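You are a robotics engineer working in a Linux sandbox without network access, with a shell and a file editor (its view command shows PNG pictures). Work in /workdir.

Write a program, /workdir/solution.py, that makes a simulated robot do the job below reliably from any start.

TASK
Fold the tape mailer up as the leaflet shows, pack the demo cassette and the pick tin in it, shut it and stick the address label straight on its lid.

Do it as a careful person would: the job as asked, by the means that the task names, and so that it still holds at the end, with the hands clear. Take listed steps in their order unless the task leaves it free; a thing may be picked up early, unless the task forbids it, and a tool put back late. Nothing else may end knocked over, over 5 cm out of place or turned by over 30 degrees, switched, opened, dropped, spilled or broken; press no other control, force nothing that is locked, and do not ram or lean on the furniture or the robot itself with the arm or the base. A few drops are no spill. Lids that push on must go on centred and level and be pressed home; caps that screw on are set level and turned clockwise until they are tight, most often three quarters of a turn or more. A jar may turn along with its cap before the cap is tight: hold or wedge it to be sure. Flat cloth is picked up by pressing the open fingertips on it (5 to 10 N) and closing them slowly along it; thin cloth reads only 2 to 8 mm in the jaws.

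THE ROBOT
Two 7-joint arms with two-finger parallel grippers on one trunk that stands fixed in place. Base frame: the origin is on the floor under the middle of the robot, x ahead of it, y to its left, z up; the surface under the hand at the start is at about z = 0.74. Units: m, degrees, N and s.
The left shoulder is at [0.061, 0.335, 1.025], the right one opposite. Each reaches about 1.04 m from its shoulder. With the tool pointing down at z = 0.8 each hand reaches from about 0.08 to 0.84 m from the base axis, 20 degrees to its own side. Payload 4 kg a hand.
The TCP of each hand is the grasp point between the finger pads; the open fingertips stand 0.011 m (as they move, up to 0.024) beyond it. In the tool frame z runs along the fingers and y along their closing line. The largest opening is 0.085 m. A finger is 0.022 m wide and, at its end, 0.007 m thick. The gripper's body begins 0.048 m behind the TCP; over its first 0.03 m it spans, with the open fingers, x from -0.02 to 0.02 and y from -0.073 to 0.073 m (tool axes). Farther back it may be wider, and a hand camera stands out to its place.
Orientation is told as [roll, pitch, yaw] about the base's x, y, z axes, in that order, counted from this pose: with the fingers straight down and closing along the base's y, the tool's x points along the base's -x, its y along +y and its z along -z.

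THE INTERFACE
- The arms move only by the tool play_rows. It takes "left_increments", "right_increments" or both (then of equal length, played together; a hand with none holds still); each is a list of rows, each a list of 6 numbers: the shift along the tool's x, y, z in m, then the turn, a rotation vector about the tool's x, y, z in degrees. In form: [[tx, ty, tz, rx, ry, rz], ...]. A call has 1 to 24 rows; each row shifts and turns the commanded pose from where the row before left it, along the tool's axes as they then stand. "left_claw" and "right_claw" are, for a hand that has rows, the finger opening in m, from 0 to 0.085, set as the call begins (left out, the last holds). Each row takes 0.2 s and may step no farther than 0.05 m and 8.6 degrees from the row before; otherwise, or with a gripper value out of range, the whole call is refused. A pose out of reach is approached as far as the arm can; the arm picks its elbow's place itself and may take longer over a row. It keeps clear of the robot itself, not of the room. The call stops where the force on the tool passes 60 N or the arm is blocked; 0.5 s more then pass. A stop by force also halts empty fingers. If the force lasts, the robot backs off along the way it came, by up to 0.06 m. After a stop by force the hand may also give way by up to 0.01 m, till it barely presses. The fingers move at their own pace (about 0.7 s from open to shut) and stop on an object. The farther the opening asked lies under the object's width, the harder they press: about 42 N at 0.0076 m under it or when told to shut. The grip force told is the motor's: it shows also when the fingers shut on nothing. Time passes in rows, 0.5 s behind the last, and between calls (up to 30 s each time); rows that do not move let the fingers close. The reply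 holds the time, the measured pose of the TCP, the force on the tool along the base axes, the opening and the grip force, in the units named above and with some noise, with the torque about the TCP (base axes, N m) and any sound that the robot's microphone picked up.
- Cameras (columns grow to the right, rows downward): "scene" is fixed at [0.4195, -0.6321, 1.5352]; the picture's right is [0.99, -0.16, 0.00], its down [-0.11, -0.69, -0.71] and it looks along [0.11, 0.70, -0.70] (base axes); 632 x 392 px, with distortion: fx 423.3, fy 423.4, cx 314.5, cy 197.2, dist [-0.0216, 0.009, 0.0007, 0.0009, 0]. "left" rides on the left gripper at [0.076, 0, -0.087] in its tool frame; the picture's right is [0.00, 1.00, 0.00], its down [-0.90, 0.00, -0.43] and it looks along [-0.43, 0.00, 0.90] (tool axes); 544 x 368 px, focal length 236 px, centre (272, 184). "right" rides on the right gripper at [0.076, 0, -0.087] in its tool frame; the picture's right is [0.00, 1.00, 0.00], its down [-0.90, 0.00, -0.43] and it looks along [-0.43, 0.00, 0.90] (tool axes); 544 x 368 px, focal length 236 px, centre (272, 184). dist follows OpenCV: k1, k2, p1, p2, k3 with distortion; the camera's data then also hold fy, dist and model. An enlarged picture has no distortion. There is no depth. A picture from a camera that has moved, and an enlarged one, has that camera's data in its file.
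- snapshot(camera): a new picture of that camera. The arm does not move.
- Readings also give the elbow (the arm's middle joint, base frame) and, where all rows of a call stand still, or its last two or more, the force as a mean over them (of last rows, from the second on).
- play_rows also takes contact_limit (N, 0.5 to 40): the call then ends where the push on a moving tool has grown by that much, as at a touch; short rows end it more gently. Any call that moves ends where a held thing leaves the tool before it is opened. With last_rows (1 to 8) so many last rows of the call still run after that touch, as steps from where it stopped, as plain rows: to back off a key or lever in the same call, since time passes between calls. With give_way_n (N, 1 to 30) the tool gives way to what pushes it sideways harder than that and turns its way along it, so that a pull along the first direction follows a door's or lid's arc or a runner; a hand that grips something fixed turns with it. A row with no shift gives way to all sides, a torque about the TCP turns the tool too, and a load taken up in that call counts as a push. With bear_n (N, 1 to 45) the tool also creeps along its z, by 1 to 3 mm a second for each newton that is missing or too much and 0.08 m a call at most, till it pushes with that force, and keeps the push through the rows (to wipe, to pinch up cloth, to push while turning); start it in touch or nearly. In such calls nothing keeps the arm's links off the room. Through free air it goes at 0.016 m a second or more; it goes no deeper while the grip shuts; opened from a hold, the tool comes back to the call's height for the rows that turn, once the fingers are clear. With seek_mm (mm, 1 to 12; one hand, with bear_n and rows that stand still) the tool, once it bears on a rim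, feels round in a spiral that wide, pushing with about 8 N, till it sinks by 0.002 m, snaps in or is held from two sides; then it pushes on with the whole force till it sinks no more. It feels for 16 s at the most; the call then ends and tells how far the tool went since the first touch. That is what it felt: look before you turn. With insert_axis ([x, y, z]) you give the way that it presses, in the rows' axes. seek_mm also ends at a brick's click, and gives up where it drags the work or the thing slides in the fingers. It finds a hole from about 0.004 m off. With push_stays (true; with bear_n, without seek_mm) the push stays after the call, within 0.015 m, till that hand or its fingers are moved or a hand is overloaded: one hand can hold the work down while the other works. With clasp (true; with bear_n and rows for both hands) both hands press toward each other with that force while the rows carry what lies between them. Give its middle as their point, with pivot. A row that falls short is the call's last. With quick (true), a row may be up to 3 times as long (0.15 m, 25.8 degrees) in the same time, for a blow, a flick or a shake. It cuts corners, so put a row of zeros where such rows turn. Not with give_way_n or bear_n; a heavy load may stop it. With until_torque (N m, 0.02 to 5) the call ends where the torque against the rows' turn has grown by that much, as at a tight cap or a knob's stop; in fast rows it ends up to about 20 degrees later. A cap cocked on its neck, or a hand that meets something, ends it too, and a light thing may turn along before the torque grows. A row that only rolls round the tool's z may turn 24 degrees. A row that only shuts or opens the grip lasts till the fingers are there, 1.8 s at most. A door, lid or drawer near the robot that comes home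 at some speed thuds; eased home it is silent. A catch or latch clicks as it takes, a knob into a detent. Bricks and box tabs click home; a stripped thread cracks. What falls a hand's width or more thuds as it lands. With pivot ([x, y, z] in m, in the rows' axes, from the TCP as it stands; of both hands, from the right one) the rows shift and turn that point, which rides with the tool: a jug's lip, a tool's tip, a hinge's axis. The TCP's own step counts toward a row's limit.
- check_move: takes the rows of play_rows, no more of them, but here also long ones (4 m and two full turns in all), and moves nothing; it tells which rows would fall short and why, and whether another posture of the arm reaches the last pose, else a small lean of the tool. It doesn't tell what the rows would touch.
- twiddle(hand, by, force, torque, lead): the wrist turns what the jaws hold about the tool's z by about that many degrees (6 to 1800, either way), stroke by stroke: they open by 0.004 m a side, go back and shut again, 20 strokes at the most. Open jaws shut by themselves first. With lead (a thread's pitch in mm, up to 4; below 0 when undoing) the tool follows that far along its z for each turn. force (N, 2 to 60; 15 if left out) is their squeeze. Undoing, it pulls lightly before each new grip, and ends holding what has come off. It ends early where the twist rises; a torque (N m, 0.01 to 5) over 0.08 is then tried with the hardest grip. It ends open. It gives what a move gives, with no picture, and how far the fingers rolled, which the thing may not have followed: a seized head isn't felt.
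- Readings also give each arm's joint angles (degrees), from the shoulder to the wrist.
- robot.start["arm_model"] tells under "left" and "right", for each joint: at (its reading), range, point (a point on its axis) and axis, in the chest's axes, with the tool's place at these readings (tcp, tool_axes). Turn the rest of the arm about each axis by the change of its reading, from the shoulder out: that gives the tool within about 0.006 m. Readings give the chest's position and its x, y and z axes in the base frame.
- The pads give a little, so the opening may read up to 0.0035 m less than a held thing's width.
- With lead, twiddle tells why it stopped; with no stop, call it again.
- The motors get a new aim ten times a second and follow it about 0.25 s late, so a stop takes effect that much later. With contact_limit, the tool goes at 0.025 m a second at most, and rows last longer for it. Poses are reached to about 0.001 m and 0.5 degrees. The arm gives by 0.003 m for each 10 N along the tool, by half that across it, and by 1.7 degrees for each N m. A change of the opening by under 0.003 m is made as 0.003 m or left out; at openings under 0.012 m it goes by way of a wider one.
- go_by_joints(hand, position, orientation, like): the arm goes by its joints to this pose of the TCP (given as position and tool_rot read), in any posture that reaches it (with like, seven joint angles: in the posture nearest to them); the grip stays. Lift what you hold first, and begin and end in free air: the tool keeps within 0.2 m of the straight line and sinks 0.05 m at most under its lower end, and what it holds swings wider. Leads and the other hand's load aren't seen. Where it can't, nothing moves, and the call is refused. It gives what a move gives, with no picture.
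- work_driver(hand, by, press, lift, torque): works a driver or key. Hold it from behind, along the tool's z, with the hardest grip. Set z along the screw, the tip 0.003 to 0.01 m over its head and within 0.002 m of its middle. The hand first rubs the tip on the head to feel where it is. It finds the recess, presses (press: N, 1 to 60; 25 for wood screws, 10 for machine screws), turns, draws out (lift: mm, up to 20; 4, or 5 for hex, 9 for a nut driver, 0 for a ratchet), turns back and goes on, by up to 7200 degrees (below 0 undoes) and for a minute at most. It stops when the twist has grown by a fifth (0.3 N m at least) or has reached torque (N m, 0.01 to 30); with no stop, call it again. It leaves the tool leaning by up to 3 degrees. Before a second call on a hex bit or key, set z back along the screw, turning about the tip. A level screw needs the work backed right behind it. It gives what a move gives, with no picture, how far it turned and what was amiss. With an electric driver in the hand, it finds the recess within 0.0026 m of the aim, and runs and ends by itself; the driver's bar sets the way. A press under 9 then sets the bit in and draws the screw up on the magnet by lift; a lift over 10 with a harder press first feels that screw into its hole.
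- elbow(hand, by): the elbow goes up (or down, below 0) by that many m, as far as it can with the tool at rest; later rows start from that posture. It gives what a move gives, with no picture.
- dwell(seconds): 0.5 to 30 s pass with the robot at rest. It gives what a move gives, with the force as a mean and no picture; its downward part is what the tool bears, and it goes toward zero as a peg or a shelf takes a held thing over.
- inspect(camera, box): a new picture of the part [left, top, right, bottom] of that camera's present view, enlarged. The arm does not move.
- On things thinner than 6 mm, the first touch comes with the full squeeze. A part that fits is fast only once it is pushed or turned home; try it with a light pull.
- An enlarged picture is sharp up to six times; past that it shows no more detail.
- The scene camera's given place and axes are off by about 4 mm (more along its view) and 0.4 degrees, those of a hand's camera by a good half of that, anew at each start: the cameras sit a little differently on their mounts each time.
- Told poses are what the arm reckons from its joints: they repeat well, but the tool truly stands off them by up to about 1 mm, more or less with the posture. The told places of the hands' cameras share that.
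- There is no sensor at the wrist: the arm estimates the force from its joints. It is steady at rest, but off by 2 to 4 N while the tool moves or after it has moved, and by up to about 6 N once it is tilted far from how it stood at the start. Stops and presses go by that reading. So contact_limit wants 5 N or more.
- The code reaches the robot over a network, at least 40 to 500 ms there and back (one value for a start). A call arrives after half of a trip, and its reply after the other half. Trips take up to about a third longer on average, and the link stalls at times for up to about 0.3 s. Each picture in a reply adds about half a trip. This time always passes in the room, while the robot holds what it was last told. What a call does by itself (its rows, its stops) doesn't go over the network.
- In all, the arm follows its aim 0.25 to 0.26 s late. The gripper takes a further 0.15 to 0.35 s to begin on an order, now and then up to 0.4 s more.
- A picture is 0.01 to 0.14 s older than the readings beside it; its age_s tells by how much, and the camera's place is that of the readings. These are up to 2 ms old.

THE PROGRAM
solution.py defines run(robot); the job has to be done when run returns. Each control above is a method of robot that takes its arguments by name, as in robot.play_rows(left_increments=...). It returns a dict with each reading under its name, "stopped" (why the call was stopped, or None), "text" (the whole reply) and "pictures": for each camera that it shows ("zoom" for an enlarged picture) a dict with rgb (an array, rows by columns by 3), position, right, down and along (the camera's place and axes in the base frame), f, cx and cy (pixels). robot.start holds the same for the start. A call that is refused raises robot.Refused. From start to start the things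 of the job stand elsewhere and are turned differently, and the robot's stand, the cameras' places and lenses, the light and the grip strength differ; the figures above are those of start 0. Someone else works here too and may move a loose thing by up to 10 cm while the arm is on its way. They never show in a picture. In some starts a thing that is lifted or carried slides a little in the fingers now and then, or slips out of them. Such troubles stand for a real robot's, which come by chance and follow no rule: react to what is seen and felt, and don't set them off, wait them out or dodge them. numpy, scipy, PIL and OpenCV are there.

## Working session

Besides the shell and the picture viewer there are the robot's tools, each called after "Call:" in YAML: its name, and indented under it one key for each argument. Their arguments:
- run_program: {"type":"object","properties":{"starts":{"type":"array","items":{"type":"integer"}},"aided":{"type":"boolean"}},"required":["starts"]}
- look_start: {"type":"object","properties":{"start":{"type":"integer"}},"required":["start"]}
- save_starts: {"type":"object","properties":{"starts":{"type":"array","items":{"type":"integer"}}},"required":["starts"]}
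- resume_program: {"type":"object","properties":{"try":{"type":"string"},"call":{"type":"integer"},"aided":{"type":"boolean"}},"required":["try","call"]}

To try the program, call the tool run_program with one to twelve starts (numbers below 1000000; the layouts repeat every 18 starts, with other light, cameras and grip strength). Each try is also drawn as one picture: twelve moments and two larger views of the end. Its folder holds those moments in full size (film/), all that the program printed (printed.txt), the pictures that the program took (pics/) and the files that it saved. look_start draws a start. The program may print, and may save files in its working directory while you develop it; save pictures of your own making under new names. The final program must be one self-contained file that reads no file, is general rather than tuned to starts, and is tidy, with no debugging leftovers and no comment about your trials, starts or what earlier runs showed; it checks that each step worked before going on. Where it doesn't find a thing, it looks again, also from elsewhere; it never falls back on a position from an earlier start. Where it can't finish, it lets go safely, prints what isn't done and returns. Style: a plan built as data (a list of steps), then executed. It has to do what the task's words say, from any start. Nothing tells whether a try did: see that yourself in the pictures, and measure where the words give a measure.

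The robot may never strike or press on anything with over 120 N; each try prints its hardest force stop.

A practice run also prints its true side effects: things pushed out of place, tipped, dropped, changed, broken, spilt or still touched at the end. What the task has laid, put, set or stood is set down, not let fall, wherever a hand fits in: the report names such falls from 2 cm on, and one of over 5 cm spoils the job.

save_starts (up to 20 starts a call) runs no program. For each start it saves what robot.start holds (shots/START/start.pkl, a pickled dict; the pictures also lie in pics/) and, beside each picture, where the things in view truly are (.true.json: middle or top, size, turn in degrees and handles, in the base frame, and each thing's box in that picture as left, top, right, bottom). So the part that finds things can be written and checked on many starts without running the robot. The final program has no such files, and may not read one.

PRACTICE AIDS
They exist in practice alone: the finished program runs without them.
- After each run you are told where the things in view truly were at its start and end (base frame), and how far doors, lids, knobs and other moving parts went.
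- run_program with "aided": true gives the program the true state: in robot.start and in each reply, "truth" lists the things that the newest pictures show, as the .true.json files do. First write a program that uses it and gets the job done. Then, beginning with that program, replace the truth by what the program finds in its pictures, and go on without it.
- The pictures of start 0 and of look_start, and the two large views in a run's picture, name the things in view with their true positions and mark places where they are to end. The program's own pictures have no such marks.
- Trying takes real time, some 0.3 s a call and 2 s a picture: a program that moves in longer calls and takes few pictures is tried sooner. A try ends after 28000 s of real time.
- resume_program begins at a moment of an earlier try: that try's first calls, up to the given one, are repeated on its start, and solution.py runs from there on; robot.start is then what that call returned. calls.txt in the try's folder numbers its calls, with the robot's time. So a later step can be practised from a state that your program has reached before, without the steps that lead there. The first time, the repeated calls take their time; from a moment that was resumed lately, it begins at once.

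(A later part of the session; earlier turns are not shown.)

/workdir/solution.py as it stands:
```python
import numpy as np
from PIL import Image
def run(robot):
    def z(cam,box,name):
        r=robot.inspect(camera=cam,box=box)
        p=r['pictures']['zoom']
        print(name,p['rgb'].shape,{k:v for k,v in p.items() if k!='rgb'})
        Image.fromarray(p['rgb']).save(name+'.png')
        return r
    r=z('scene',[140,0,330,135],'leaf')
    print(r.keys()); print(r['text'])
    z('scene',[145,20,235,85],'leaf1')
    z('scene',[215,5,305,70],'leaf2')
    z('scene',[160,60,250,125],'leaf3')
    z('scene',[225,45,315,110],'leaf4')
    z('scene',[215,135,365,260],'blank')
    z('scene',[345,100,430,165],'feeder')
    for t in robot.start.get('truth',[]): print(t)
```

Call:
run_program:
  starts: [15]
  aided: true

```text
start 15: the program ran to its end; ended at 3 s after 7 calls; force stops 0; side effects: none; picture: runs/002_start15/film.png
truly, at the start (base frame, m): tape mailer middle [0.524, 0.007, 0.741], turned -16.0 degrees; demo cassette middle [0.5, 0.369, 0.786], turned 5.0 degrees; tape mailer inside top [0.525, 0.011, 0.743], turned -16.0 degrees; pick tin middle [0.505, 0.299, 0.76], turned 5.0 degrees; address label middle [0.479, -0.347, 0.816], turned -90.0 degrees; tape mailer left lid wing middle [0.478, 0.179, 0.741], turned to 0.0 degrees (shut 90.0, open 0.0); tape mailer tuck flap middle [0.586, 0.221, 0.741], turned to -0.0 degrees (shut 90.0, open 0.0); tape mailer lid middle [0.566, 0.153, 0.741], turned to -0.0 degrees (shut 90.0, open 0.0); order board middle [0.502, 0.339, 0.751], turned 5.0 degrees; tape mailer front wall middle [0.503, -0.066, 0.741], turned to 0.0 degrees (shut 90.0, open 0.0); tape mailer left back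 ear middle [0.448, 0.108, 0.741], turned to 0.0 degrees (shut 90.0, open 0.0); tape mailer right front ear middle [0.6, -0.093, 0.741], turned to -0.0 degrees (shut 90.0, open 0.0); tape mailer back wall middle [0.545, 0.081, 0.741], turned to -0.0 degrees (shut 90.0, open 0.0); tape mailer right outer wall middle [0.631, -0.024, 0.741], turned to -0.0 degrees (shut 90.0, open 0.0); tape mailer left front ear middle [0.406, -0.037, 0.741], turned to -0.0 degrees (shut 90.0, open 0.0); tape mailer right lid wing middle [0.654, 0.127, 0.741], turned to 0.0 degrees (shut 90.0, open 0.0)
truly, at the end (base frame, m): tape mailer middle [0.524, 0.007, 0.741], turned -16.0 degrees; demo cassette middle [0.5, 0.369, 0.786], turned 5.0 degrees; tape mailer inside top [0.525, 0.011, 0.743], turned -16.0 degrees; pick tin middle [0.505, 0.299, 0.76], turned 5.0 degrees; address label middle [0.479, -0.347, 0.816], turned -90.0 degrees; tape mailer left lid wing middle [0.478, 0.179, 0.741], turned to 0.0 degrees (shut 90.0, open 0.0); tape mailer tuck flap middle [0.586, 0.221, 0.741], turned to -0.0 degrees (shut 90.0, open 0.0); tape mailer lid middle [0.566, 0.153, 0.741], turned to -0.0 degrees (shut 90.0, open 0.0); order board middle [0.502, 0.339, 0.751], turned 5.0 degrees; tape mailer front wall middle [0.503, -0.066, 0.741], turned to 0.0 degrees (shut 90.0, open 0.0); tape mailer left back ear middle [0.448, 0.108, 0.741], turned to 0.0 degrees (shut 90.0, open 0.0); tape mailer right front ear middle [0.6, -0.093, 0.741], turned to -0.0 degrees (shut 90.0, open 0.0); tape mailer back wall middle [0.545, 0.081, 0.741], turned to -0.0 degrees (shut 90.0, open 0.0); tape mailer right outer wall middle [0.631, -0.024, 0.741], turned to -0.0 degrees (shut 90.0, open 0.0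); tape mailer left front ear middle [0.406, -0.037, 0.741], turned to -0.0 degrees (shut 90.0, open 0.0); tape mailer right lid wing middle [0.654, 0.127, 0.741], turned to 0.0 degrees (shut 90.0, open 0.0)
truly, parts that move: tape mailer left lid wing turns from 90 (shut) to 0 (open) degrees: 0 at the start, 0 to 0 on the way, 0 at the end; tape mailer tuck flap turns from 90 (shut) to 0 (open) degrees: -0 at the start, -0 to -0 on the way, -0 at the end; tape mailer lid turns from 90 (shut) to 0 (open) degrees: -0 at the start, -0 to -0 on the way, -0 at the end; tape mailer front wall turns from 90 (shut) to 0 (open) degrees: 0 at the start, 0 to 0 on the way, 0 at the end; tape mailer left back ear turns from 90 (shut) to 0 (open) degrees: 0 at the start, 0 to 0 on the way, 0 at the end; tape mailer right front ear turns from 90 (shut) to 0 (open) degrees: -0 at the start, -0 to -0 on the way, -0 at the end; tape mailer back wall turns from 90 (shut) to 0 (open) degrees: -0 at the start, -0 to -0 on the way, -0 at the end; tape mailer right outer wall turns from 90 (shut) to 0 (open) degrees: -0 at the start, -0 to -0 on the way, -0 at the end
'name': 'pick tin', 'centre': [0.505, 0.299, 0.76], 'size': [0.058, 0.04, 0.018], 'yaw': 5.0, 'tilt': 0, 'foot_top_z': [0.751, 0.769]}
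{'name': 'address label', 'centre': [0.479, -0.347, 0.816], 'size': [0.08, 0.056, 0.0], 'yaw': -90.0, 'tilt': 0, 'foot_top_z': [0.815, 0.816]}
{'name': 'tape mailer left lid wing', 'centre': [0.478, 0.179, 0.741], 'handles': [[0.463, 0.193, 0.741]], 'moves': 'turns', 'axis': [0.28, 0.96, 0.0], 'pivot': [0.497, 0.171, 0.741], 'now': 0.0, 'shut_open': [90.0, 0.0]}
{'name': 'tape mailer tuck flap', 'centre': [0.586, 0.221, 0.741], 'handles': [[0.591, 0.237, 0.741]], 'moves': 'turns', 'axis': [0.96, -0.28, 0.0], 'pivot': [0.579, 0.198, 0.741], 'now': -0.0, 'shut_open': [90.0, 0.0]}
{'name': 'tape mailer lid', 'centre': [0.566, 0.153, 0.741], 'moves': 'turns', 'axis': [0.96, -0.28, 0.0], 'pivot': [0.553, 0.107, 0.741], 'now': -0.0, 'shut_open': [90.0, 0.0]}
{'name': 'order board', 'centre': [0.502, 0.339, 0.751], 'size': [0.14, 0.15, 0.023], 'yaw': 5.0, 'tilt': 0, 'foot_top_z': [0.74, 0.763]}
{'name': 'tape mailer front wall', 'centre': [0.503, -0.066, 0.741], 'moves': 'turns', 'axis': [-0.96, 0.28, 0.0], 'pivot': [0.51, -0.04, 0.741], 'now': 0.0, 'shut_open': [90.0, 0.0]}
{'name': 'tape mailer left back ear', 'centre': [0.448, 0.108, 0.741], 'handles': [[0.432, 0.108, 0.741]], 'moves': 'turns', 'axis': [0.28, 0.96, 0.0], 'pivot': [0.469, 0.104, 0.741], 'now': 0.0, 'shut_open': [90.0, 0.0]}
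{'name': 'tape mailer right front ear', 'centre': [0.6, -0.093, 0.741], 'handles': [[0.616, -0.094, 0.741]], 'moves': 'turns', 'axis': [-0.28, -0.96, 0.0], 'pivot': [0.579, -0.089, 0.741], 'now': -0.0, 'shut_open': [90.0, 0.0]}
{'name': 'tape mailer back wall', 'centre': [0.545, 0.081, 0.741], 'moves': 'turns', 'axis': [0.96, -0.28, 0.0], 'pivot': [0.538, 0.054, 0.741], 'now': -0.0, 'shut_open': [90.0, 0.0]}
{'name': 'tape mailer right outer wall', 'centre': [0.631, -0.024, 0.741], 'moves': 'turns', 'axis': [-0.28, -0.96, 0.0], 'pivot': [0.604, -0.016, 0.741], 'now': -0.0, 'shut_open': [90.0, 0.0]}
{'name': 'tape mailer left front ear', 'centre': [0.406, -0.037, 0.741], 'handles': [[0.392, -0.029, 0.741]], 'moves': 'turns', 'axis': [0.28, 0.96, 0.0], 'pivot': [0.426, -0.045, 0.741], 'now': -0.0, 'shut_open': [90.0, 0.0]}
{'name': 'tape mailer right lid wing', 'centre': [0.654, 0.127, 0.741], 'handles': [[0.675, 0.132, 0.741]], 'moves': 'turns', 'axis': [-0.28, -0.96, 0.0], 'pivot': [0.635, 0.131, 0.741], 'now': 0.0, 'shut_open': [90.0, 0.0]}
```

```bash
cd /workdir; ls runs/002_start15 runs/002_start15/*/; head -c 2500 runs/002_start15/printed.txt; python3 -c "
from PIL import Image
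import numpy as np
d='runs/002_start15/'
ims=[Image.open(d+f'leaf{i}.png').resize((760,550)) for i in (1,2,3,4)]
a=[np.array(i) for i in ims]
Image.fromarray(np.vstack([np.hstack(a[:2]),np.hstack(a[2:])])).save('/tmp/a.png')
"
```

```text
runs/002_start15:
blank.png
calls.txt
feeder.png
film
film.png
leaf.png
leaf1.png
leaf2.png
leaf3.png
leaf4.png
pics
printed.txt
solution.py

runs/002_start15/film/:
00_0s.png
01_0s.png
02_0s.png
03_0s.png
04_0s.png
05_0s.png
06_3s.png
07_3s.png
08_3s.png
09_3s.png
10_3s.png
11_3s.png

runs/002_start15/pics/:
000_left.json
000_left.png
000_right.json
000_right.png
000_scene.json
000_scene.png
001_zoom.json
001_zoom.png
002_zoom.json
002_zoom.png
003_zoom.json
003_zoom.png
004_zoom.json
004_zoom.png
005_zoom.json
005_zoom.png
006_zoom.json
006_zoom.png
007_zoom.json
007_zoom.png
leaf (389, 632, 3) {'position': array([0.1785, 0.0971, 1.7779]), 'right': array([-0.4817, -0.8763,  0.    ]), 'down': array([-0.8354,  0.4592, -0.302 ]), 'along': array([ 0.2646, -0.1455, -0.9533]), 'f': 989.5, 'cx': 544.4, 'cy': 565.8, 'age_s': 0.041}
dict_keys(['stopped', 'text', '2.84 times; it has an f, cx and cy of its own', 'truth', 'pictures'])
2.84 times; it has an f, cx and cy of its own
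leaf1 (389, 632, 3) {'position': array([0.1785, 0.0971, 1.7779]), 'right': array([-0.4817, -0.8763,  0.    ]), 'down': array([-0.8354,  0.4592, -0.302 ]), 'along': array([ 0.2646, -0.1455, -0.9533]), 'f': 2042.7, 'cx': 1051.1, 'cy': 1048.6, 'age_s': 0.044}
leaf2 (389, 632, 3) {'position': array([0.1785, 0.0971, 1.7779]), 'right': array([-0.4817, -0.8763,  0.    ]), 'down': array([-0.8354,  0.4592, -0.302 ]), 'along': array([ 0.2646, -0.1455, -0.9533]), 'f': 2050.3, 'cx': 639.0, 'cy': 1139.1, 'age_s': 0.047}
leaf3 (389, 632, 3) {'position': array([0.1785, 0.0971, 1.7779]), 'right': array([-0.4817, -0.8763,  0.    ]), 'down': array([-0.8354,  0.4592, -0.302 ]), 'along': array([ 0.2646, -0.1455, -0.9533]), 'f': 2060.5, 'cx': 966.7, 'cy': 816.6, 'age_s': 0.037}
leaf4 (389, 632, 3) {'position': array([0.1785, 0.0971, 1.7779]), 'right': array([-0.4817, -0.8763,  0.    ]), 'down': array([-0.8354,  0.4592, -0.302 ]), 'along': array([ 0.2646, -0.1455, -0.9533]), 'f': 2065.7, 'cx': 581.1, 'cy': 906.4, 'age_s': 0.031}
blank (389, 632, 3) {'position': array([0.1785, 0.0971, 1.7779]), 'right': array([-0.4817, -0.8763,  0.    ]), 'down': array([-0.8354,  0.4592, -0.302 ]), 'along': array([ 0.2646, -0.1455, -0.9533]), 'f': 1084.5, 'cx': 392.4, 'cy': 193.8, 'age_s': 0.047}
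feeder (389, 632, 3) {'position': array([0.1785, 0.0971, 1.7779]), 'right': array([-0.4817, -0.8763,  0.    ]), 'down': array([-0.8354,  0.4592, -0.302 ]), 'along': array([ 0.2646, -0.1455, -0.9533]), 'f': 2078.7, 'cx': -119.9, 'cy': 581.1, 'age_s': 0.037}
{'name': 'tape mailer', 'centre': [0.524, 0.007, 0.741], 'size': [0.166, 0.098, 0.003], 'yaw': -16.0, 'tilt': 0, 'foot_top_z': [0.74, 0.743]}
{'name': 'demo cassette', 'centre': [0.5, 0.369, 0.786], 'size': [0.109, 0.017, 0.07], 'yaw': 5.0, 'tilt': 0, 'foot_top_z': [0.751, 0.821]}
{'name': 'tape mailer inside', 'top': [0.525, 0.011, 0.743], 'size': [0.122, 0.071], 'yaw': -16.0}
{'name': 'pick tin', 'centre': [0.505, 0.299, 0.76], 'size': [0.058, 0.04, 0.018], 'yaw': 5.0, 'tilt': 0, 'foot_top_z': [0.751, 0.769]}
{'name': 'address label', 'centre': [0.479, -0.3
```

View /tmp/a.png

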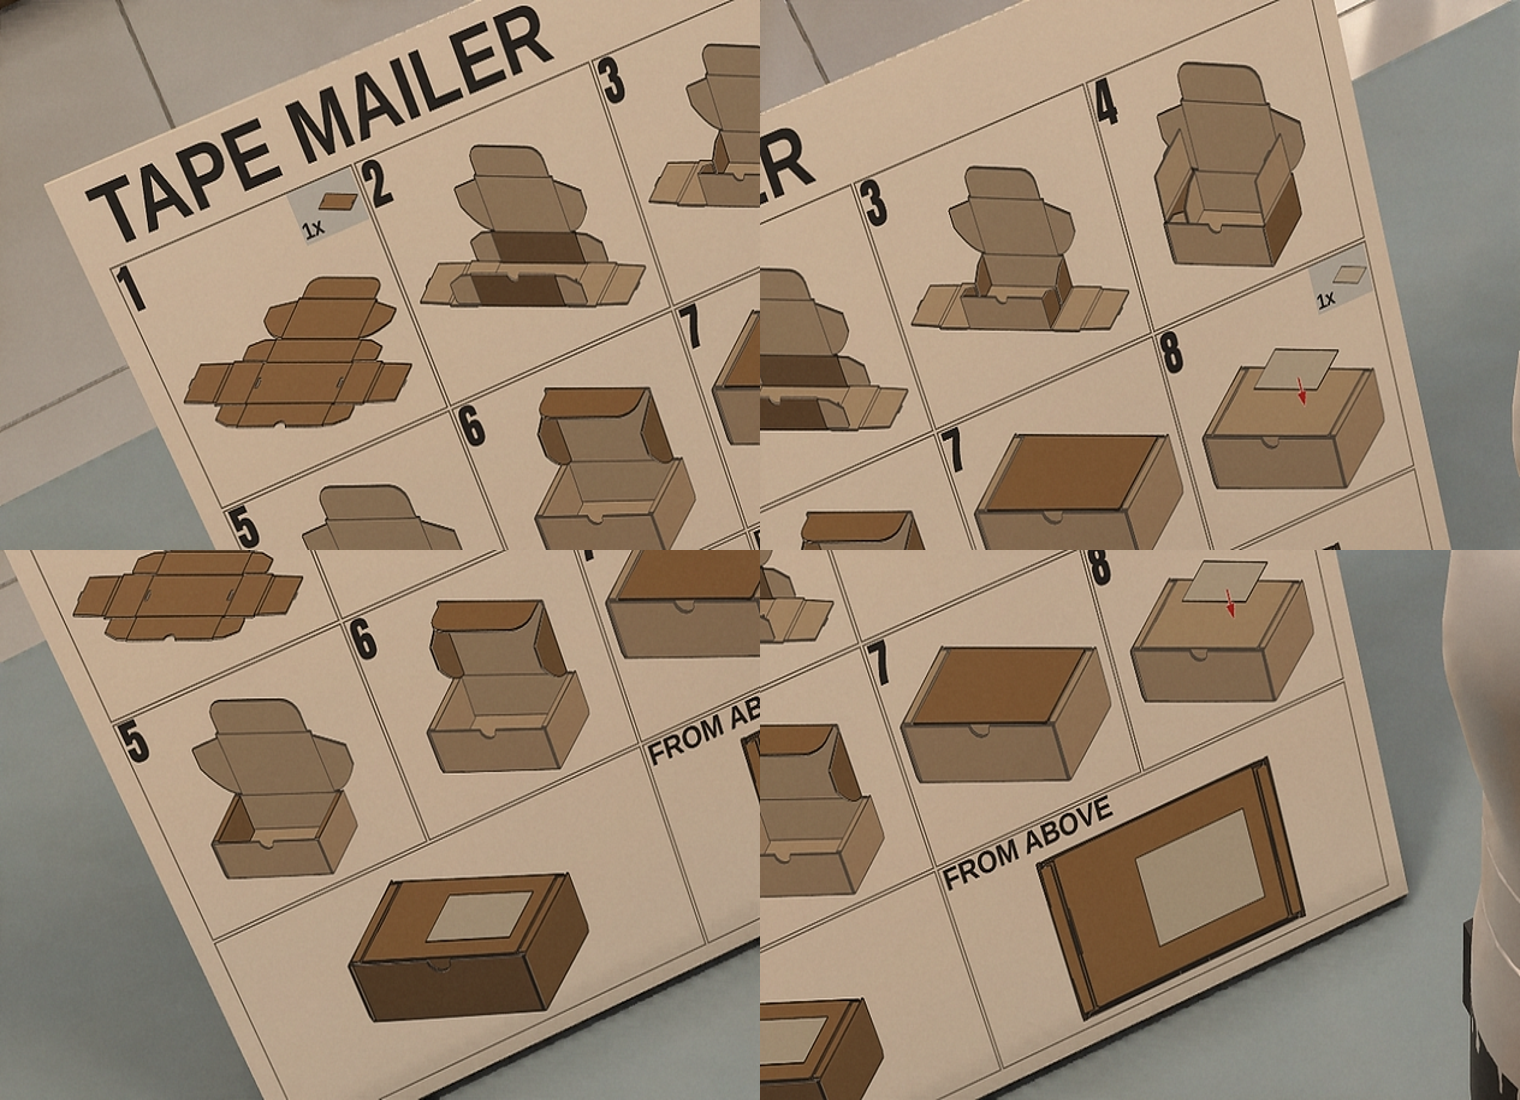

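View /workdir/runs/002_start15/blank.png

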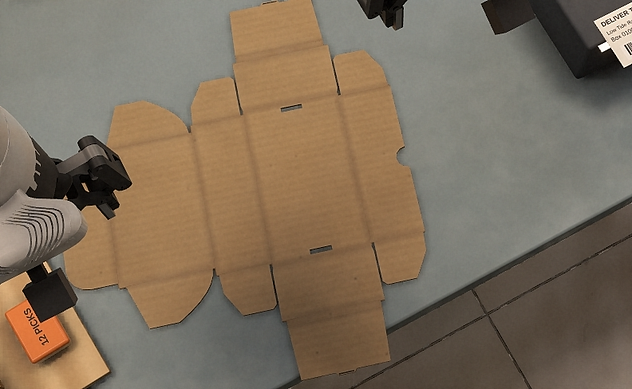

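View /workdir/runs/002_start15/feeder.png

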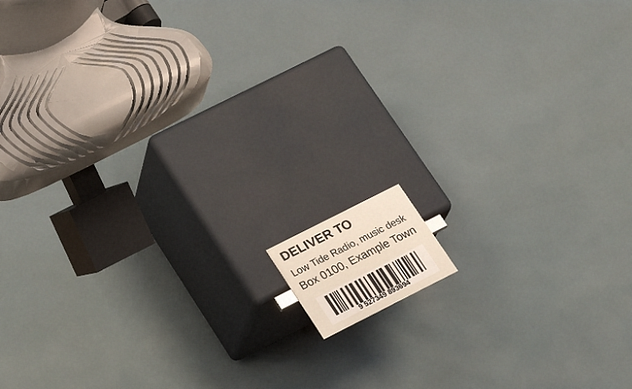

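```bash
cd /workdir; cat > geo.py <<'E'
import json,numpy as np,collections
D=collections.defaultdict(lambda:collections.defaultdict(list))
for i in range(18):
    th={}
    for c in ['scene','left','right']:
        for t in json.load(open(f'shots/{i}/pics/000_{c}.true.json'))['things']:
            th[t['name']]=t
    m=th['tape mailer'];a=np.radians(m['yaw']);R=np.array([[np.cos(a),np.sin(a),0],[-np.sin(a),np.cos(a),0],[0,0,1]]);o=np.array(m['centre']);o[2]=.74
    for n,t in th.items():
        if 'moves' in t:
            D[n]['c'].append(R@(t['centre']-o));D[n]['p'].append(R@(t['pivot']-o));D[n]['ax'].append(R@t['axis']/1000)
            if 'handles' in t:D[n]['h'].append(R@(t['handles'][0]-o))
    for a_,b_ in [('order board','pick tin'),('order board','demo cassette'),('label feeder','address label')]:
        if a_ in th and b_ in th:
            m=th[a_];a=np.radians(m['yaw']);R=np.array([[np.cos(a),np.sin(a),0],[-np.sin(a),np.cos(a),0],[0,0,1]])
            D[b_]['rel'].append(R@(np.array(th[b_]['centre'])-m['centre']))
for n in sorted(D):
    print(n,len(list(D[n].values())[0]),{k:np.round(np.mean(v,0)*1000,1).tolist() for k,v in D[n].items()})
E
python3 geo.py
```

```text
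address label 11 {'rel': [0.1, -55.1, 39.0]}
demo cassette 17 {'rel': [-0.1, 29.9, 34.8]}
pick tin 17 {'rel': [0.1, -39.9, 8.8]}
tape mailer back wall 11 {'c': [-0.2, 76.5, 1.1], 'p': [0.2, 48.8, 1.1], 'ax': [1.0, -0.0, 0.0]}
tape mailer front wall 13 {'c': [-0.2, -76.2, 1.1], 'p': [-0.3, -49.0, 1.1], 'ax': [-1.0, 0.0, 0.0]}
tape mailer left back ear 7 {'c': [-101.2, 75.2, 1.0], 'p': [-80.2, 77.3, 1.0], 'ax': [0.0, 1.0, 0.0], 'h': [-116.9, 71.1, 1.0]}
tape mailer left front ear 15 {'c': [-101.3, -75.0, 1.2], 'p': [-79.9, -77.2, 1.2], 'ax': [0.0, 1.0, 0.0], 'h': [-117.1, -71.3, 1.2]}
tape mailer left inner wall 10 {'c': [-172.1, 0.2, 1.2], 'p': [-145.3, -0.0, 1.3], 'ax': [0.0, 1.0, 0.0], 'h': [-191.3, 0.0, 1.1]}
tape mailer left lid wing 11 {'c': [-92.1, 151.5, 1.0], 'p': [-72.2, 149.6, 1.0], 'ax': [-0.0, 1.0, 0.0], 'h': [-110.4, 161.2, 1.0]}
tape mailer left outer wall 8 {'c': [-111.1, 0.1, 1.1], 'p': [-83.8, -0.1, 1.1], 'ax': [0.0, 1.0, 0.0]}
tape mailer left wall top 10 {'c': [-142.1, -0.1, 1.2], 'p': [-138.7, 0.1, 1.2], 'ax': [0.0, 1.0, 0.0]}
tape mailer lid 9 {'c': [-0.2, 151.3, 1.0], 'p': [-0.2, 103.9, 1.0], 'ax': [1.0, 0.0, 0.0]}
tape mailer right back ear 10 {'c': [101.3, 74.9, 1.3], 'p': [80.0, 77.0, 1.3], 'ax': [-0.0, -1.0, 0.0], 'h': [117.0, 71.1, 1.3]}
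tape mailer right front ear 13 {'c': [100.7, -75.1, 1.2], 'p': [79.5, -77.4, 1.2], 'ax': [-0.0, -1.0, 0.0], 'h': [116.7, -71.4, 1.2]}
tape mailer right inner wall 8 {'c': [171.9, -0.4, 1.4], 'p': [145.1, -0.5, 1.4], 'ax': [-0.0, -1.0, 0.0], 'h': [191.1, -0.5, 1.4]}
tape mailer right lid wing 9 {'c': [91.9, 151.6, 1.2], 'p': [72.0, 149.9, 1.2], 'ax': [0.0, -1.0, 0.0], 'h': [110.2, 161.7, 1.2]}
tape mailer right outer wall 14 {'c': [111.0, -0.2, 1.2], 'p': [83.3, -0.2, 1.2], 'ax': [-0.0, -1.0, 0.0]}
tape mailer right wall top 8 {'c': [141.9, -0.4, 1.4], 'p': [138.5, -0.6, 1.4], 'ax': [-0.0, -1.0, 0.0]}
tape mailer tuck flap 9 {'c': [-0.4, 222.4, 1.0], 'p': [-0.3, 198.5, 1.0], 'ax': [1.0, 0.0, 0.0], 'h': [-0.3, 238.5, 1.0]}
```

Call:
look_start:
  start: 6

```text
time_s: 0.0
left_position: [0.4706, 0.2717, 1.023]
left_tool_rot: [0.0, 0.0, 0.0]
left_force: [0.0, 0.0, 0.0]
left_wrist_torque: [0.0, 0.0, 0.0]
left_finger_gap: 0.0851
left_finger_force: 0.0
left_joint angles: [-34.9, 29.7, -67.0, 90.6, 27.8, 78.3, 144.9]
left_elbow: [0.2209, 0.4539, 1.393]
right_position: [0.5287, -0.125, 1.0041]
right_tool_rot: [0.2, 0.0, 0.0]
right_force: [0.0, 0.0, 0.0]
right_wrist_torque: [0.0, 0.0, 0.0]
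right_finger_gap: 0.0851
right_finger_force: 0.1
right_joint angles: [1.8, 34.8, -39.3, 73.8, 21.5, 78.6, 139.9]
right_elbow: [0.2968, -0.329, 1.373]
chest position: [-0.0, -0.0001, 1.0247]
chest axes: [[1.0, -0.0002, 0.0], [0.0002, 1.0, 0.0], [0.0, 0.0, 1.0]]
pictures: runs/003_start6/pics/000_scene.png, runs/003_start6/pics/000_right.png, runs/003_start6/pics/000_left.png
```

```bash
mkdir -p /workdir/dev; cd /workdir/dev; cat > xlib.py <<'E'
import numpy as np, cv2, time
from PIL import Image
from scipy.spatial.transform import Rotation as Rot
R0=np.diag([-1.,1.,-1.])
def unit(v):
    v=np.asarray(v,float); return v/np.linalg.norm(v)
def rot(axis,deg): return Rot.from_rotvec(unit(axis)*np.radians(deg)).as_matrix()
def Rz(a): return rot([0,0,1],a)
def frame(z,x):
    z=unit(z); x=unit(np.asarray(x,float)-z*np.dot(x,z)); return np.column_stack([x,np.cross(z,x),z])
def tipz(gap):
    g=np.clip(gap,0,0.085)
    return float(np.interp(g,[0,.02,.04,.06,.075,.085],[.024,.0235,.0218,.0185,.0145,.011]))
class Bot:
    def __init__(s,robot):
        s.r=robot; s.last=robot.start; s.cmd={}; s.n=0; s.truth={}
        s.read(robot.start)
        for h in ('left','right'): s.sync(h)
    def read(s,rep):
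        if 'left_position' in rep: s.last=rep
        for t in rep.get('truth',[]) or []: s.truth[t['name']]=t
        return rep
    def pose(s,h):
        return np.array(s.last[h+'_position'],float), Rot.from_euler('xyz',s.last[h+'_tool_rot'],degrees=True).as_matrix()@R0
    def sync(s,h): s.cmd[h]=s.pose(h)
    def st(s,tag=''):
        L=s.last
        print(tag,'t=%.1f'%L['time_s'],L.get('stopped') or '',*['\n   %s p%s F%s gap %.4f/%.0f q%s'%(h[0],L[h+'_position'],L[h+'_force'],L[h+'_finger_gap'],L[h+'_finger_force'],[round(a) for a in L[h+'_joint angles']]) for h in('left','right')])
    def move(s,left=None,right=None,v=0.03,w=8,lc=None,rc=None,**kw):
        """left/right: lists of (p,R), equal length"""
        paths={h:(p if isinstance(p,list) else [p]) for h,p in(('left',left),('right',right)) if p is not None}
        n=len(next(iter(paths.values()))); rows={h:[] for h in paths}; poses={h:[] for h in paths}
        cur={h:s.cmd[h] for h in paths}
        for i in range(n):
            k=1
            for h in paths:
                p,R=paths[h][i]
                k=max(k,int(np.ceil(max(np.linalg.norm(p-cur[h][0])/v,np.degrees(Rot.from_matrix(cur[h][1].T@R).magnitude())/w)-1e-6)))
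            for h in paths:
                p0,Ra=cur[h]; p,R=paths[h][i]; rv=Rot.from_matrix(Ra.T@R).as_rotvec(); pp,Rp=p0,Ra
                for j in range(1,k+1):
                    pj=p0+(p-p0)*j/k; Rj=Ra@Rot.from_rotvec(rv*j/k).as_matrix()
                    rows[h].append([*map(float,Rp.T@(pj-pp)),*map(float,np.degrees(rv/k))]); poses[h].append((pj,Rj)); pp,Rp=pj,Rj
                cur[h]=(np.array(p,float),R)
        N=len(next(iter(rows.values())))
        for a in range(0,N,24):
            args={h+'_increments':rows[h][a:a+24] for h in rows}
            if lc is not None: args['left_claw']=lc
            if rc is not None: args['right_claw']=rc
            rep=s.read(s.r.play_rows(**args,**kw))
            for h in rows: s.cmd[h]=poses[h][min(a+24,N)-1]
            if rep['stopped'] or 'bear_n' in kw:
                if rep['stopped']: print('STOP',rep['stopped'])
                for h in rows: s.sync(h)
                if rep['stopped']: break
        return rep
    def go(s,h,path,claw=None,**kw):
        return s.move(**{h:path,h[0]+'c':claw},**kw)
    def claw(s,h,g):
        return s.read(s.r.play_rows(**{h+'_increments':[[0]*6],h+'_claw':g}))
    def snap(s,cam,name=None):
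        p=s.read(s.r.snapshot(camera=cam))['pictures'][cam]
        if name: Image.fromarray(p['rgb']).save(name+'.png')
        return p
    def zoom(s,cam,centre,radius,name=None):
        p=s.r.start['pictures'].get(cam) if cam=='scene' and 'pictures' in s.r.start and 'scene' in s.r.start['pictures'] else s.snap(cam)
        d=np.asarray(centre)-p['position']; z=d@p['along']; u=p['cx']+p['f']*(d@p['right'])/z; v=p['cy']+p['f']*(d@p['down'])/z; r=radius*p['f']/z
        H,W=p['rgb'].shape[:2]
        box=[int(max(0,u-r*1.5)),int(max(0,v-r)),int(min(W,u+r*1.5)),int(min(H,v+r))]
        q=s.read(s.r.inspect(camera=cam,box=box))['pictures']['zoom']
        if name: Image.fromarray(q['rgb']).save(name+'.png')
        return q
    def angles(s,tag=''):
        print(tag,{n[12:]:t['now'] for n,t in s.truth.items() if 'now' in t and abs(t['now'])>0.4}, s.truth.get('tape mailer',{}).get('centre'),s.truth.get('tape mailer',{}).get('yaw'))
class Box:
    def __init__(s,c,yaw,z=0.74): s.o=np.array([c[0],c[1],z]); s.R=Rz(yaw)
    def P(s,x,y,z): return s.o+s.R@np.array([x,y,z])/1000
    def tip(s,xyz,zdir,xdir,gap=0.0,off=(0,0,0)):
        R=s.R@frame(zdir,xdir)
        return s.P(*xyz)-R@(np.array([0,0,tipz(gap)])+np.array(off)/1000),R
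E
cat > /workdir/dev/mk.sh <<'E'
#!/bin/bash
cat /workdir/dev/xlib.py $1 > /workdir/solution.py
E
chmod +x mk.sh
cat > mont.py <<'E'
import sys,glob,os
from PIL import Image,ImageDraw
d=sorted(glob.glob('/workdir/runs/*'),key=os.path.getmtime)[-1] if sys.argv[1]=='-' else sys.argv[1]
cols=int(sys.argv[2]); W=int(sys.argv[3]); fs=[]
for a in sys.argv[4:]: fs+=sorted(glob.glob(d+'/'+a+'.png'))
H=int(W*0.65); M=Image.new('RGB',(W*cols,H*((len(fs)+cols-1)//cols)))
for i,f in enumerate(fs):
    im=Image.open(f).convert('RGB'); k=min(W/im.width,H/im.height); im=im.resize((int(im.width*k),int(im.height*k)),Image.LANCZOS)
    ImageDraw.Draw(im).text((3,3),os.path.basename(f)[:-4],fill=(255,255,0)); M.paste(im,(i%cols*W,i//cols*H))
M.save('/tmp/a.png'); print(d,len(fs))
E
cat > e1.py <<'E'
def run(robot):
    b=Bot(robot); t0=time.time()
    # left hand looks level at the right gripper
    b.move(right=(np.array([.55,-.05,.95]),R0),left=(np.array([.55,.33,1.0]),R0)); b.st()
    print(b.last['text']); print(b.last.keys(), b.last['pictures'].keys())
    Rl=frame([0,-1,-.47],[0,0,1])
    Rl=frame([0,-.9,.2],[0,0,1])
    b.move(left=(np.array([.55,.16,.93]),Rl)); b.st()
    for g in (.085,.04,0):
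        b.claw('right',g); b.st(); b.zoom('left',[.55,-.05,1.0],.1,'side%d'%(g*1000))
    b.move(right=(np.array([.55,-.05,.95]),Rz(90)@R0)); b.st()
    for g in (.085,.04,0):
        b.claw('right',g); b.zoom('left',[.55,-.05,1.0],.1,'front%d'%(g*1000))
    print(time.time()-t0)
E
./mk.sh e1.py
```

```text
(no output)
```

Call:
run_program:
  starts: [8]

```text
start 8: the program ran to its end; ended at 21 s after 21 calls; force stops 0; side effects: none; picture: runs/004_start8/film.png
truly, at the start (base frame, m): tape mailer middle [0.634, -0.029, 0.741], turned -89.0 degrees; demo cassette middle [0.735, 0.334, 0.786], turned 46.0 degrees; tape mailer inside top [0.638, -0.029, 0.743], turned -89.0 degrees; pick tin middle [0.785, 0.284, 0.76], turned 46.0 degrees; address label middle [0.589, -0.359, 0.816], turned -82.0 degrees; tape mailer right front ear middle [0.561, -0.131, 0.741], turned to -0.0 degrees (shut 90.0, open 0.0); tape mailer front wall middle [0.558, -0.03, 0.741], turned to 0.0 degrees (shut 90.0, open 0.0); tape mailer right wall top middle [0.636, -0.171, 0.741], turned to -0.0 degrees (shut 90.0, open 0.0); tape mailer right outer wall middle [0.636, -0.14, 0.741], turned to -0.0 degrees (shut 90.0, open 0.0); tape mailer right inner wall middle [0.637, -0.201, 0.741], turned to -0.0 degrees (shut 90.0, open 0.0); label feeder middle [0.644, -0.351, 0.777], turned -82.0 degrees; tape mailer left front ear middle [0.558, 0.071, 0.741], turned to -0.0 degrees (shut 90.0, open 0.0); tape mailer right back ear middle [0.711, -0.129, 0.741], turned to 0.0 degrees (shut 90.0, open 0.0)
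truly, at the end (base frame, m): tape mailer middle [0.634, -0.029, 0.741], turned -89.0 degrees; demo cassette middle [0.735, 0.334, 0.786], turned 46.0 degrees; tape mailer inside top [0.638, -0.029, 0.743], turned -89.0 degrees; pick tin middle [0.785, 0.284, 0.76], turned 46.0 degrees; address label middle [0.589, -0.359, 0.816], turned -82.0 degrees; tape mailer front wall middle [0.558, -0.03, 0.741], turned to 0.0 degrees (shut 90.0, open 0.0); tape mailer right front ear middle [0.561, -0.131, 0.741], turned to -0.0 degrees (shut 90.0, open 0.0); tape mailer left front ear middle [0.558, 0.071, 0.741], turned to -0.0 degrees (shut 90.0, open 0.0); tape mailer right outer wall middle [0.636, -0.14, 0.741], turned to -0.0 degrees (shut 90.0, open 0.0); tape mailer right wall top middle [0.636, -0.171, 0.741], turned to -0.0 degrees (shut 90.0, open 0.0); tape mailer left outer wall middle [0.633, 0.082, 0.741], turned to -0.0 degrees (shut 90.0, open 0.0); tape mailer back wall middle [0.711, -0.028, 0.741], turned to -0.0 degrees (shut 90.0, open 0.0); tape mailer right inner wall middle [0.637, -0.201, 0.741], turned to -0.0 degrees (shut 90.0, open 0.0); tape mailer left inner wall middle [0.632, 0.143, 0.741], turned to -0.0 degrees (shut 90.0, open 0.0); tape mailer right back ear middle [0.711, -0.129, 0.741], turned to 0.0 degrees (shut 90.0, open 0.0); tape mailer left wall top middle [0.632, 0.113, 0.741], turned to -0.0 degrees (shut 90.0, open 0.0)
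truly, parts that move: tape mailer right front ear turns from 90 (shut) to 0 (open) degrees: -0 at the start, -0 to -0 on the way, -0 at the end; tape mailer front wall turns from 90 (shut) to 0 (open) degrees: 0 at the start, 0 to 0 on the way, 0 at the end; tape mailer right wall top turns from 90 (shut) to 0 (open) degrees: -0 at the start, -0 to -0 on the way, -0 at the end; tape mailer right outer wall turns from 90 (shut) to 0 (open) degrees: -0 at the start, -0 to -0 on the way, -0 at the end; tape mailer right inner wall turns from 90 (shut) to 0 (open) degrees: -0 at the start, -0 to -0 on the way, -0 at the end; tape mailer left front ear turns from 90 (shut) to 0 (open) degrees: -0 at the start, -0 to -0 on the way, -0 at the end; tape mailer right back ear turns from 90 (shut) to 0 (open) degrees: 0 at the start, 0 to 0 on the way, 0 at the end; tape mailer left outer wall turns from 90 (shut) to 0 (open) degrees: -0 at the start, -0 to -0 on the way, -0 at the end
851/0 q[7, 27, 12, 81, -5, 73, -175] 
   r p[0.5499, -0.0486, 0.9502] F[-0.6, 0.4, -0.9] gap 0.0851/0 q[12, 44, -38, 67, 26, 77, 133]
time_s: 3.2
left_position: [0.5492, 0.3298, 0.9991]
left_tool_rot: [0.1, 0.1, 0.1]
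left_force: [0.4, -0.1, 0.4]
left_wrist_torque: [0.14, 0.04, 0.12]
left_finger_gap: 0.0851
left_finger_force: 0.1
left_joint angles: [7.4, 26.7, 11.9, 80.7, -5.4, 73.3, -175.3]
left_elbow: [0.2491, 0.3112, 1.3999]
right_position: [0.5499, -0.0486, 0.9502]
right_tool_rot: [0.0, 0.0, 0.0]
right_force: [-0.6, 0.4, -0.9]
right_wrist_torque: [0.04, -0.24, -0.16]
right_finger_gap: 0.0851
right_finger_force: 0.1
right_joint angles: [11.6, 44.3, -38.1, 67.1, 26.3, 76.8, 132.7]
right_elbow: [0.3461, -0.2781, 1.329]
left joints allow a turn about the tool's z of: [360.0, 0.0]
right joints allow a turn about the tool's z of: [350.0, -50.0]
chest position: [-0.0001, 0.0, 1.0247]
chest axes: [[1.0, -0.0001, 0.0], [0.0001, 1.0, -0.0001], [0.0, 0.0001, 1.0]]
dict_keys(['stopped', 'text', 'time_s', 'left_position', 'left_tool_rot', 'left_force', 'left_wrist_torque', 'left_finger_gap', 'left_finger_force', 'left_joint angles', 'left_elbow', 'right_position', 'right_tool_rot', 'right_force', 'right_wrist_torque', 'right_finger_gap', 'right_finger_force', 'right_joint angles', 'right_elbow', "left joints allow a turn about the tool's z of", "right joints allow a turn about the tool's z of", 'chest position', 'chest axes', 'pictures']) dict_keys([])
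 t=5.3  
   l p[0.5484, 0.2623, 0.9712] F[1.0, -1.6, 1.9] gap 0.0851/0 q[10, 54, 49, 63, -58, 117, -175] 
   r p[0.5495, -0.049, 0.9503] F[-0.3, 0.3, -0.5] gap 0.0851/0 q[12, 44, -38, 67, 26, 77, 133]
 t=6.2  
   l p[0.5484, 0.2623, 0.9714] F[1.4, -1.6, 1.6] gap 0.0851/0 q[10, 54, 49, 62, -58, 117, -175] 
   r p[0.5495, -0.0491, 0.9501] F[-0.3, 0.1, -0.4] gap 0.0851/0 q[12, 44, -38, 67, 26, 77, 133]
 t=8.4  
   l p[0.5484, 0.2623, 0.9715] F[1.4, -1.5, 1.5] gap 0.0851/0 q[10, 54, 49, 62, -58, 117, -175] 
   r p[0.5495, -0.0491, 0.9502] F[-0.3, 0.3, -0.4] gap 0.0400/0 q[12, 44, -38, 67, 26, 77, 133]
 t=10.6  
   l p[0.5484, 0.2623, 0.9714] F[1.4, -1.5, 1.5] gap 0.0851/0 q[10, 54, 49, 62, -58, 117, -175] 
   r p[0.5495, -0.0491, 0.9502] F[-0.4, 0.1, -0.6] gap 0.0000/31 q[12, 44, -38, 67, 26, 77, 133]
 t=14.6  
   l p[0.5484, 0.2623, 0.9716] F[1.4, -1.4, 1.5] gap 0.0851/0 q[10, 54, 49, 62, -58, 117, -175] 
   r p[0.5499, -0.0499, 0.9494] F[-0.1, 0.6, -0.7] gap 0.0000/31 q[4, 79, -114, 67, 89, 117, 175]
45.377949237823486
```

```bash
cd /workdir/dev; python3 mont.py - 3 520 'side*' 'front*'
```

```text
/workdir/runs/004_start8 6
```

View /tmp/a.png

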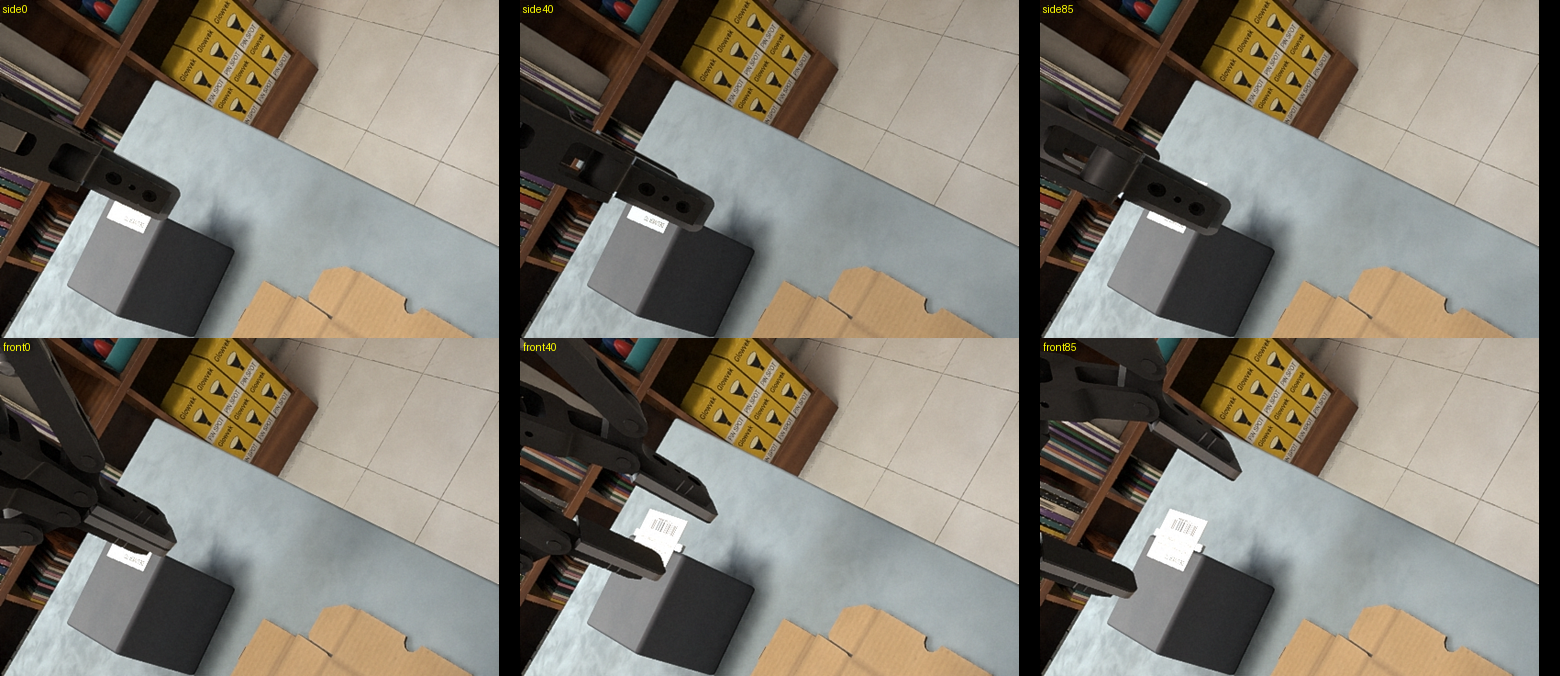

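```bash
cd /workdir/dev; cat >> xlib.py <<'E'
class Kin:
    def __init__(s,m,chest=(0,0,1.0247)):
        s.at=np.array(m['at']); s.rng=np.array(m['range']); s.pt=np.array(m['point'])+chest; s.ax=np.array([unit(a) for a in m['axis']])
        s.tcp=np.array(m['tcp'])+chest; s.R=Rot.from_matrix(np.array(m['tool_axes']).T).as_matrix()
    def fk(s,q):
        Rs=Rot.from_rotvec(s.ax*np.radians(q-s.at)[:,None]).as_matrix()
        R=np.eye(3); t=np.zeros(3); P=[];A=[]
        for i in range(7):
            P.append(R@s.pt[i]+t); A.append(R@s.ax[i])
            t=t+R@(s.pt[i]-Rs[i]@s.pt[i]); R=R@Rs[i]
        return R@s.tcp+t,R@s.R,np.array(P),np.array(A)
    def ik(s,p,R,q0,centre=0.0,it=60):
        q=np.array(q0,float); mid=s.rng.mean(1); half=(s.rng[:,1]-s.rng[:,0])/2
        for i in range(it):
            pc,Rc,P,A=s.fk(q)
            e=np.r_[p-pc,.3*Rot.from_matrix(R@Rc.T).as_rotvec()]
            if np.abs(e).max()<1e-4 and (centre==0 or i>25): break
            J=np.vstack([np.cross(A,pc-P).T,.3*A.T]); Ji=J.T@np.linalg.inv(J@J.T+1e-4*np.eye(6))
            dq=Ji@e
            if centre and i<it-10: dq+=(np.eye(7)-Ji@J)@(-centre*((q-mid)/half)**5)
            dq*=min(1,.3/max(np.abs(dq).max(),1e-9))
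            q=np.clip(q+np.degrees(dq),s.rng[:,0],s.rng[:,1])
        return q,np.abs(e).max()
HOME={'left':[0,30,0,80,0,70,0],'right':[0,30,0,80,0,70,0]}
def eul(R): return [float(a) for a in Rot.from_matrix(R@R0.T).as_euler('xyz',degrees=True)]
def jgo(b,h,pose,like=None):
    kw={} if like is None else {'like':[float(a) for a in like]}
    b.read(b.r.go_by_joints(hand=h,position=[float(a) for a in pose[0]],orientation=eul(pose[1]),**kw)); b.sync(h); b.go(h,pose)
E
python3 - <<'E'
import pickle,sys
sys.path.insert(0,'/workdir/dev')
from xlib import *
s=pickle.load(open('/workdir/shots/0/start.pkl','rb'))
s8=pickle.load(open('/workdir/shots/8/start.pkl','rb'))
np.set_printoptions(precision=4,suppress=True)
for h in('left','right'):
    k=Kin(s['arm_model'][h]); 
    p,R,P,A=k.fk(np.array(s8[h+'_joint angles'])); print(p,s8[h+'_position'],eul(R))
    p,R,P,A=k.fk(np.zeros(7)); print(p,R,P,A)
    print(k.fk(np.array(HOME[h],float))[:2])
E
```

```text
[0.3894 0.6706 1.0196] [0.3896, 0.6702, 1.0196] [0.08247193653886871, -0.07482404461734184, 0.043877093516340976]
[0.0601 0.3287 2.0693] [[-1.     -0.0002 -0.    ]
 [ 0.0002 -1.     -0.    ]
 [-0.     -0.      1.    ]] [[0.06   0.33   0.8963]
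 [0.06   0.3353 1.0247]
 [0.06   0.3417 1.2351]
 [0.0601 0.3354 1.4454]
 [0.06   0.329  1.6539]
 [0.06   0.3289 1.7598]
 [0.0601 0.3287 1.9273]] [[ 0.      0.     -1.    ]
 [-0.      1.      0.    ]
 [ 0.0001  0.      1.    ]
 [-0.      1.      0.    ]
 [-0.     -0.      1.    ]
 [ 0.0001  1.      0.    ]
 [-0.     -0.      1.    ]]
(array([0.5657, 0.3287, 0.9721]), array([[ 1.    ,  0.0001,  0.    ],
       [ 0.0001, -1.    , -0.0001],
       [ 0.    ,  0.0001, -1.    ]]))
[ 0.4275 -0.1687  1.0673] [0.4274, -0.169, 1.0672] [0.03135505116148993, -0.03430515184232451, 0.10926041544749823]
[ 0.06   -0.3287  2.0693] [[-1.      0.0001 -0.    ]
 [-0.0001 -1.     -0.0001]
 [-0.     -0.0001  1.    ]] [[ 0.06   -0.33    0.8963]
 [ 0.06   -0.3353  1.0247]
 [ 0.06   -0.3418  1.2351]
 [ 0.06   -0.3354  1.4455]
 [ 0.06   -0.3291  1.6539]
 [ 0.06   -0.3289  1.7598]
 [ 0.0601 -0.3287  1.9272]] [[ 0.      0.      1.    ]
 [ 0.      1.      0.    ]
 [-0.     -0.     -1.    ]
 [-0.      1.      0.    ]
 [ 0.0001  0.0001 -1.    ]
 [-0.0001  1.      0.    ]
 [ 0.      0.0001 -1.    ]]
(array([ 0.5659, -0.3287,  0.9721]), array([[ 1., -0.,  0.],
       [-0., -1.,  0.],
       [ 0., -0., -1.]]))
```

```bash
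cd /workdir/dev; cat > e2.py <<'E'
def run(robot):
    b=Bot(robot); m=b.truth['tape mailer']; B=Box(m['centre'],m['yaw'])
    D=[0,0,-1]
    hz=[np.sin(np.radians(30)),0,-np.cos(np.radians(30))]
    jgo(b,'left',B.tip((-50,15,120),hz,[-1,0,0]),like=[0,30,0,80,0,70,-90]); b.st()
    jgo(b,'right',B.tip((45,-125,120),D,[0,1,0]),like=HOME['right']); b.st()
    b.move(left=B.tip((-50,15,15),hz,[-1,0,0]),right=B.tip((45,-125,10),D,[0,1,0]),lc=0,rc=0); b.st()
    b.go('left',B.tip((-50,15,-5),hz,[-1,0,0]),contact_limit=8,v=.002); b.st()
    print(b.last['text'][:300])
    b.move(left=b.cmd['left'],bear_n=15,push_stays=True);b.st()
    b.go('right',B.tip((45,-125,-5),D,[0,1,0]),contact_limit=5,v=.002); b.st()
    z=(b.pose('right')[0][2]-.024-.74)*1000; print('table',z)
    b.go('right',B.tip((45,-120,z+.3),D,[0,1,0]),v=.002); b.st()
    b.go('right',B.tip((45,-108,z+.3),D,[0,1,0]),contact_limit=5,v=.001); b.st()
    y=(B.R.T@(b.pose('right')[0]-B.o))[1]*1000; print('edge',y+11)
    b.zoom('scene',B.P(0,-50,30),.12,'a0'); b.angles()
    L=-49-(y+11)-1
    def arc(t): return B.tip((45,-49-L*np.cos(np.radians(t))-11,z+.3+L*np.sin(np.radians(t))),D,[0,1,0])
    b.go('right',[arc(t) for t in range(0,21,2)]); b.st(); b.zoom('scene',B.P(0,-50,30),.12,'a1'); b.angles()
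    b.go('right',[arc(t) for t in range(22,61,4)]); b.st(); b.zoom('scene',B.P(0,-50,30),.12,'a2'); b.angles()
    b.go('right',B.tip((45,-125,40),D,[0,1,0]),v=.01); b.zoom('scene',B.P(0,-50,30),.12,'a3'); b.angles()
E
./mk.sh e2.py
```

```text
(no output)
```

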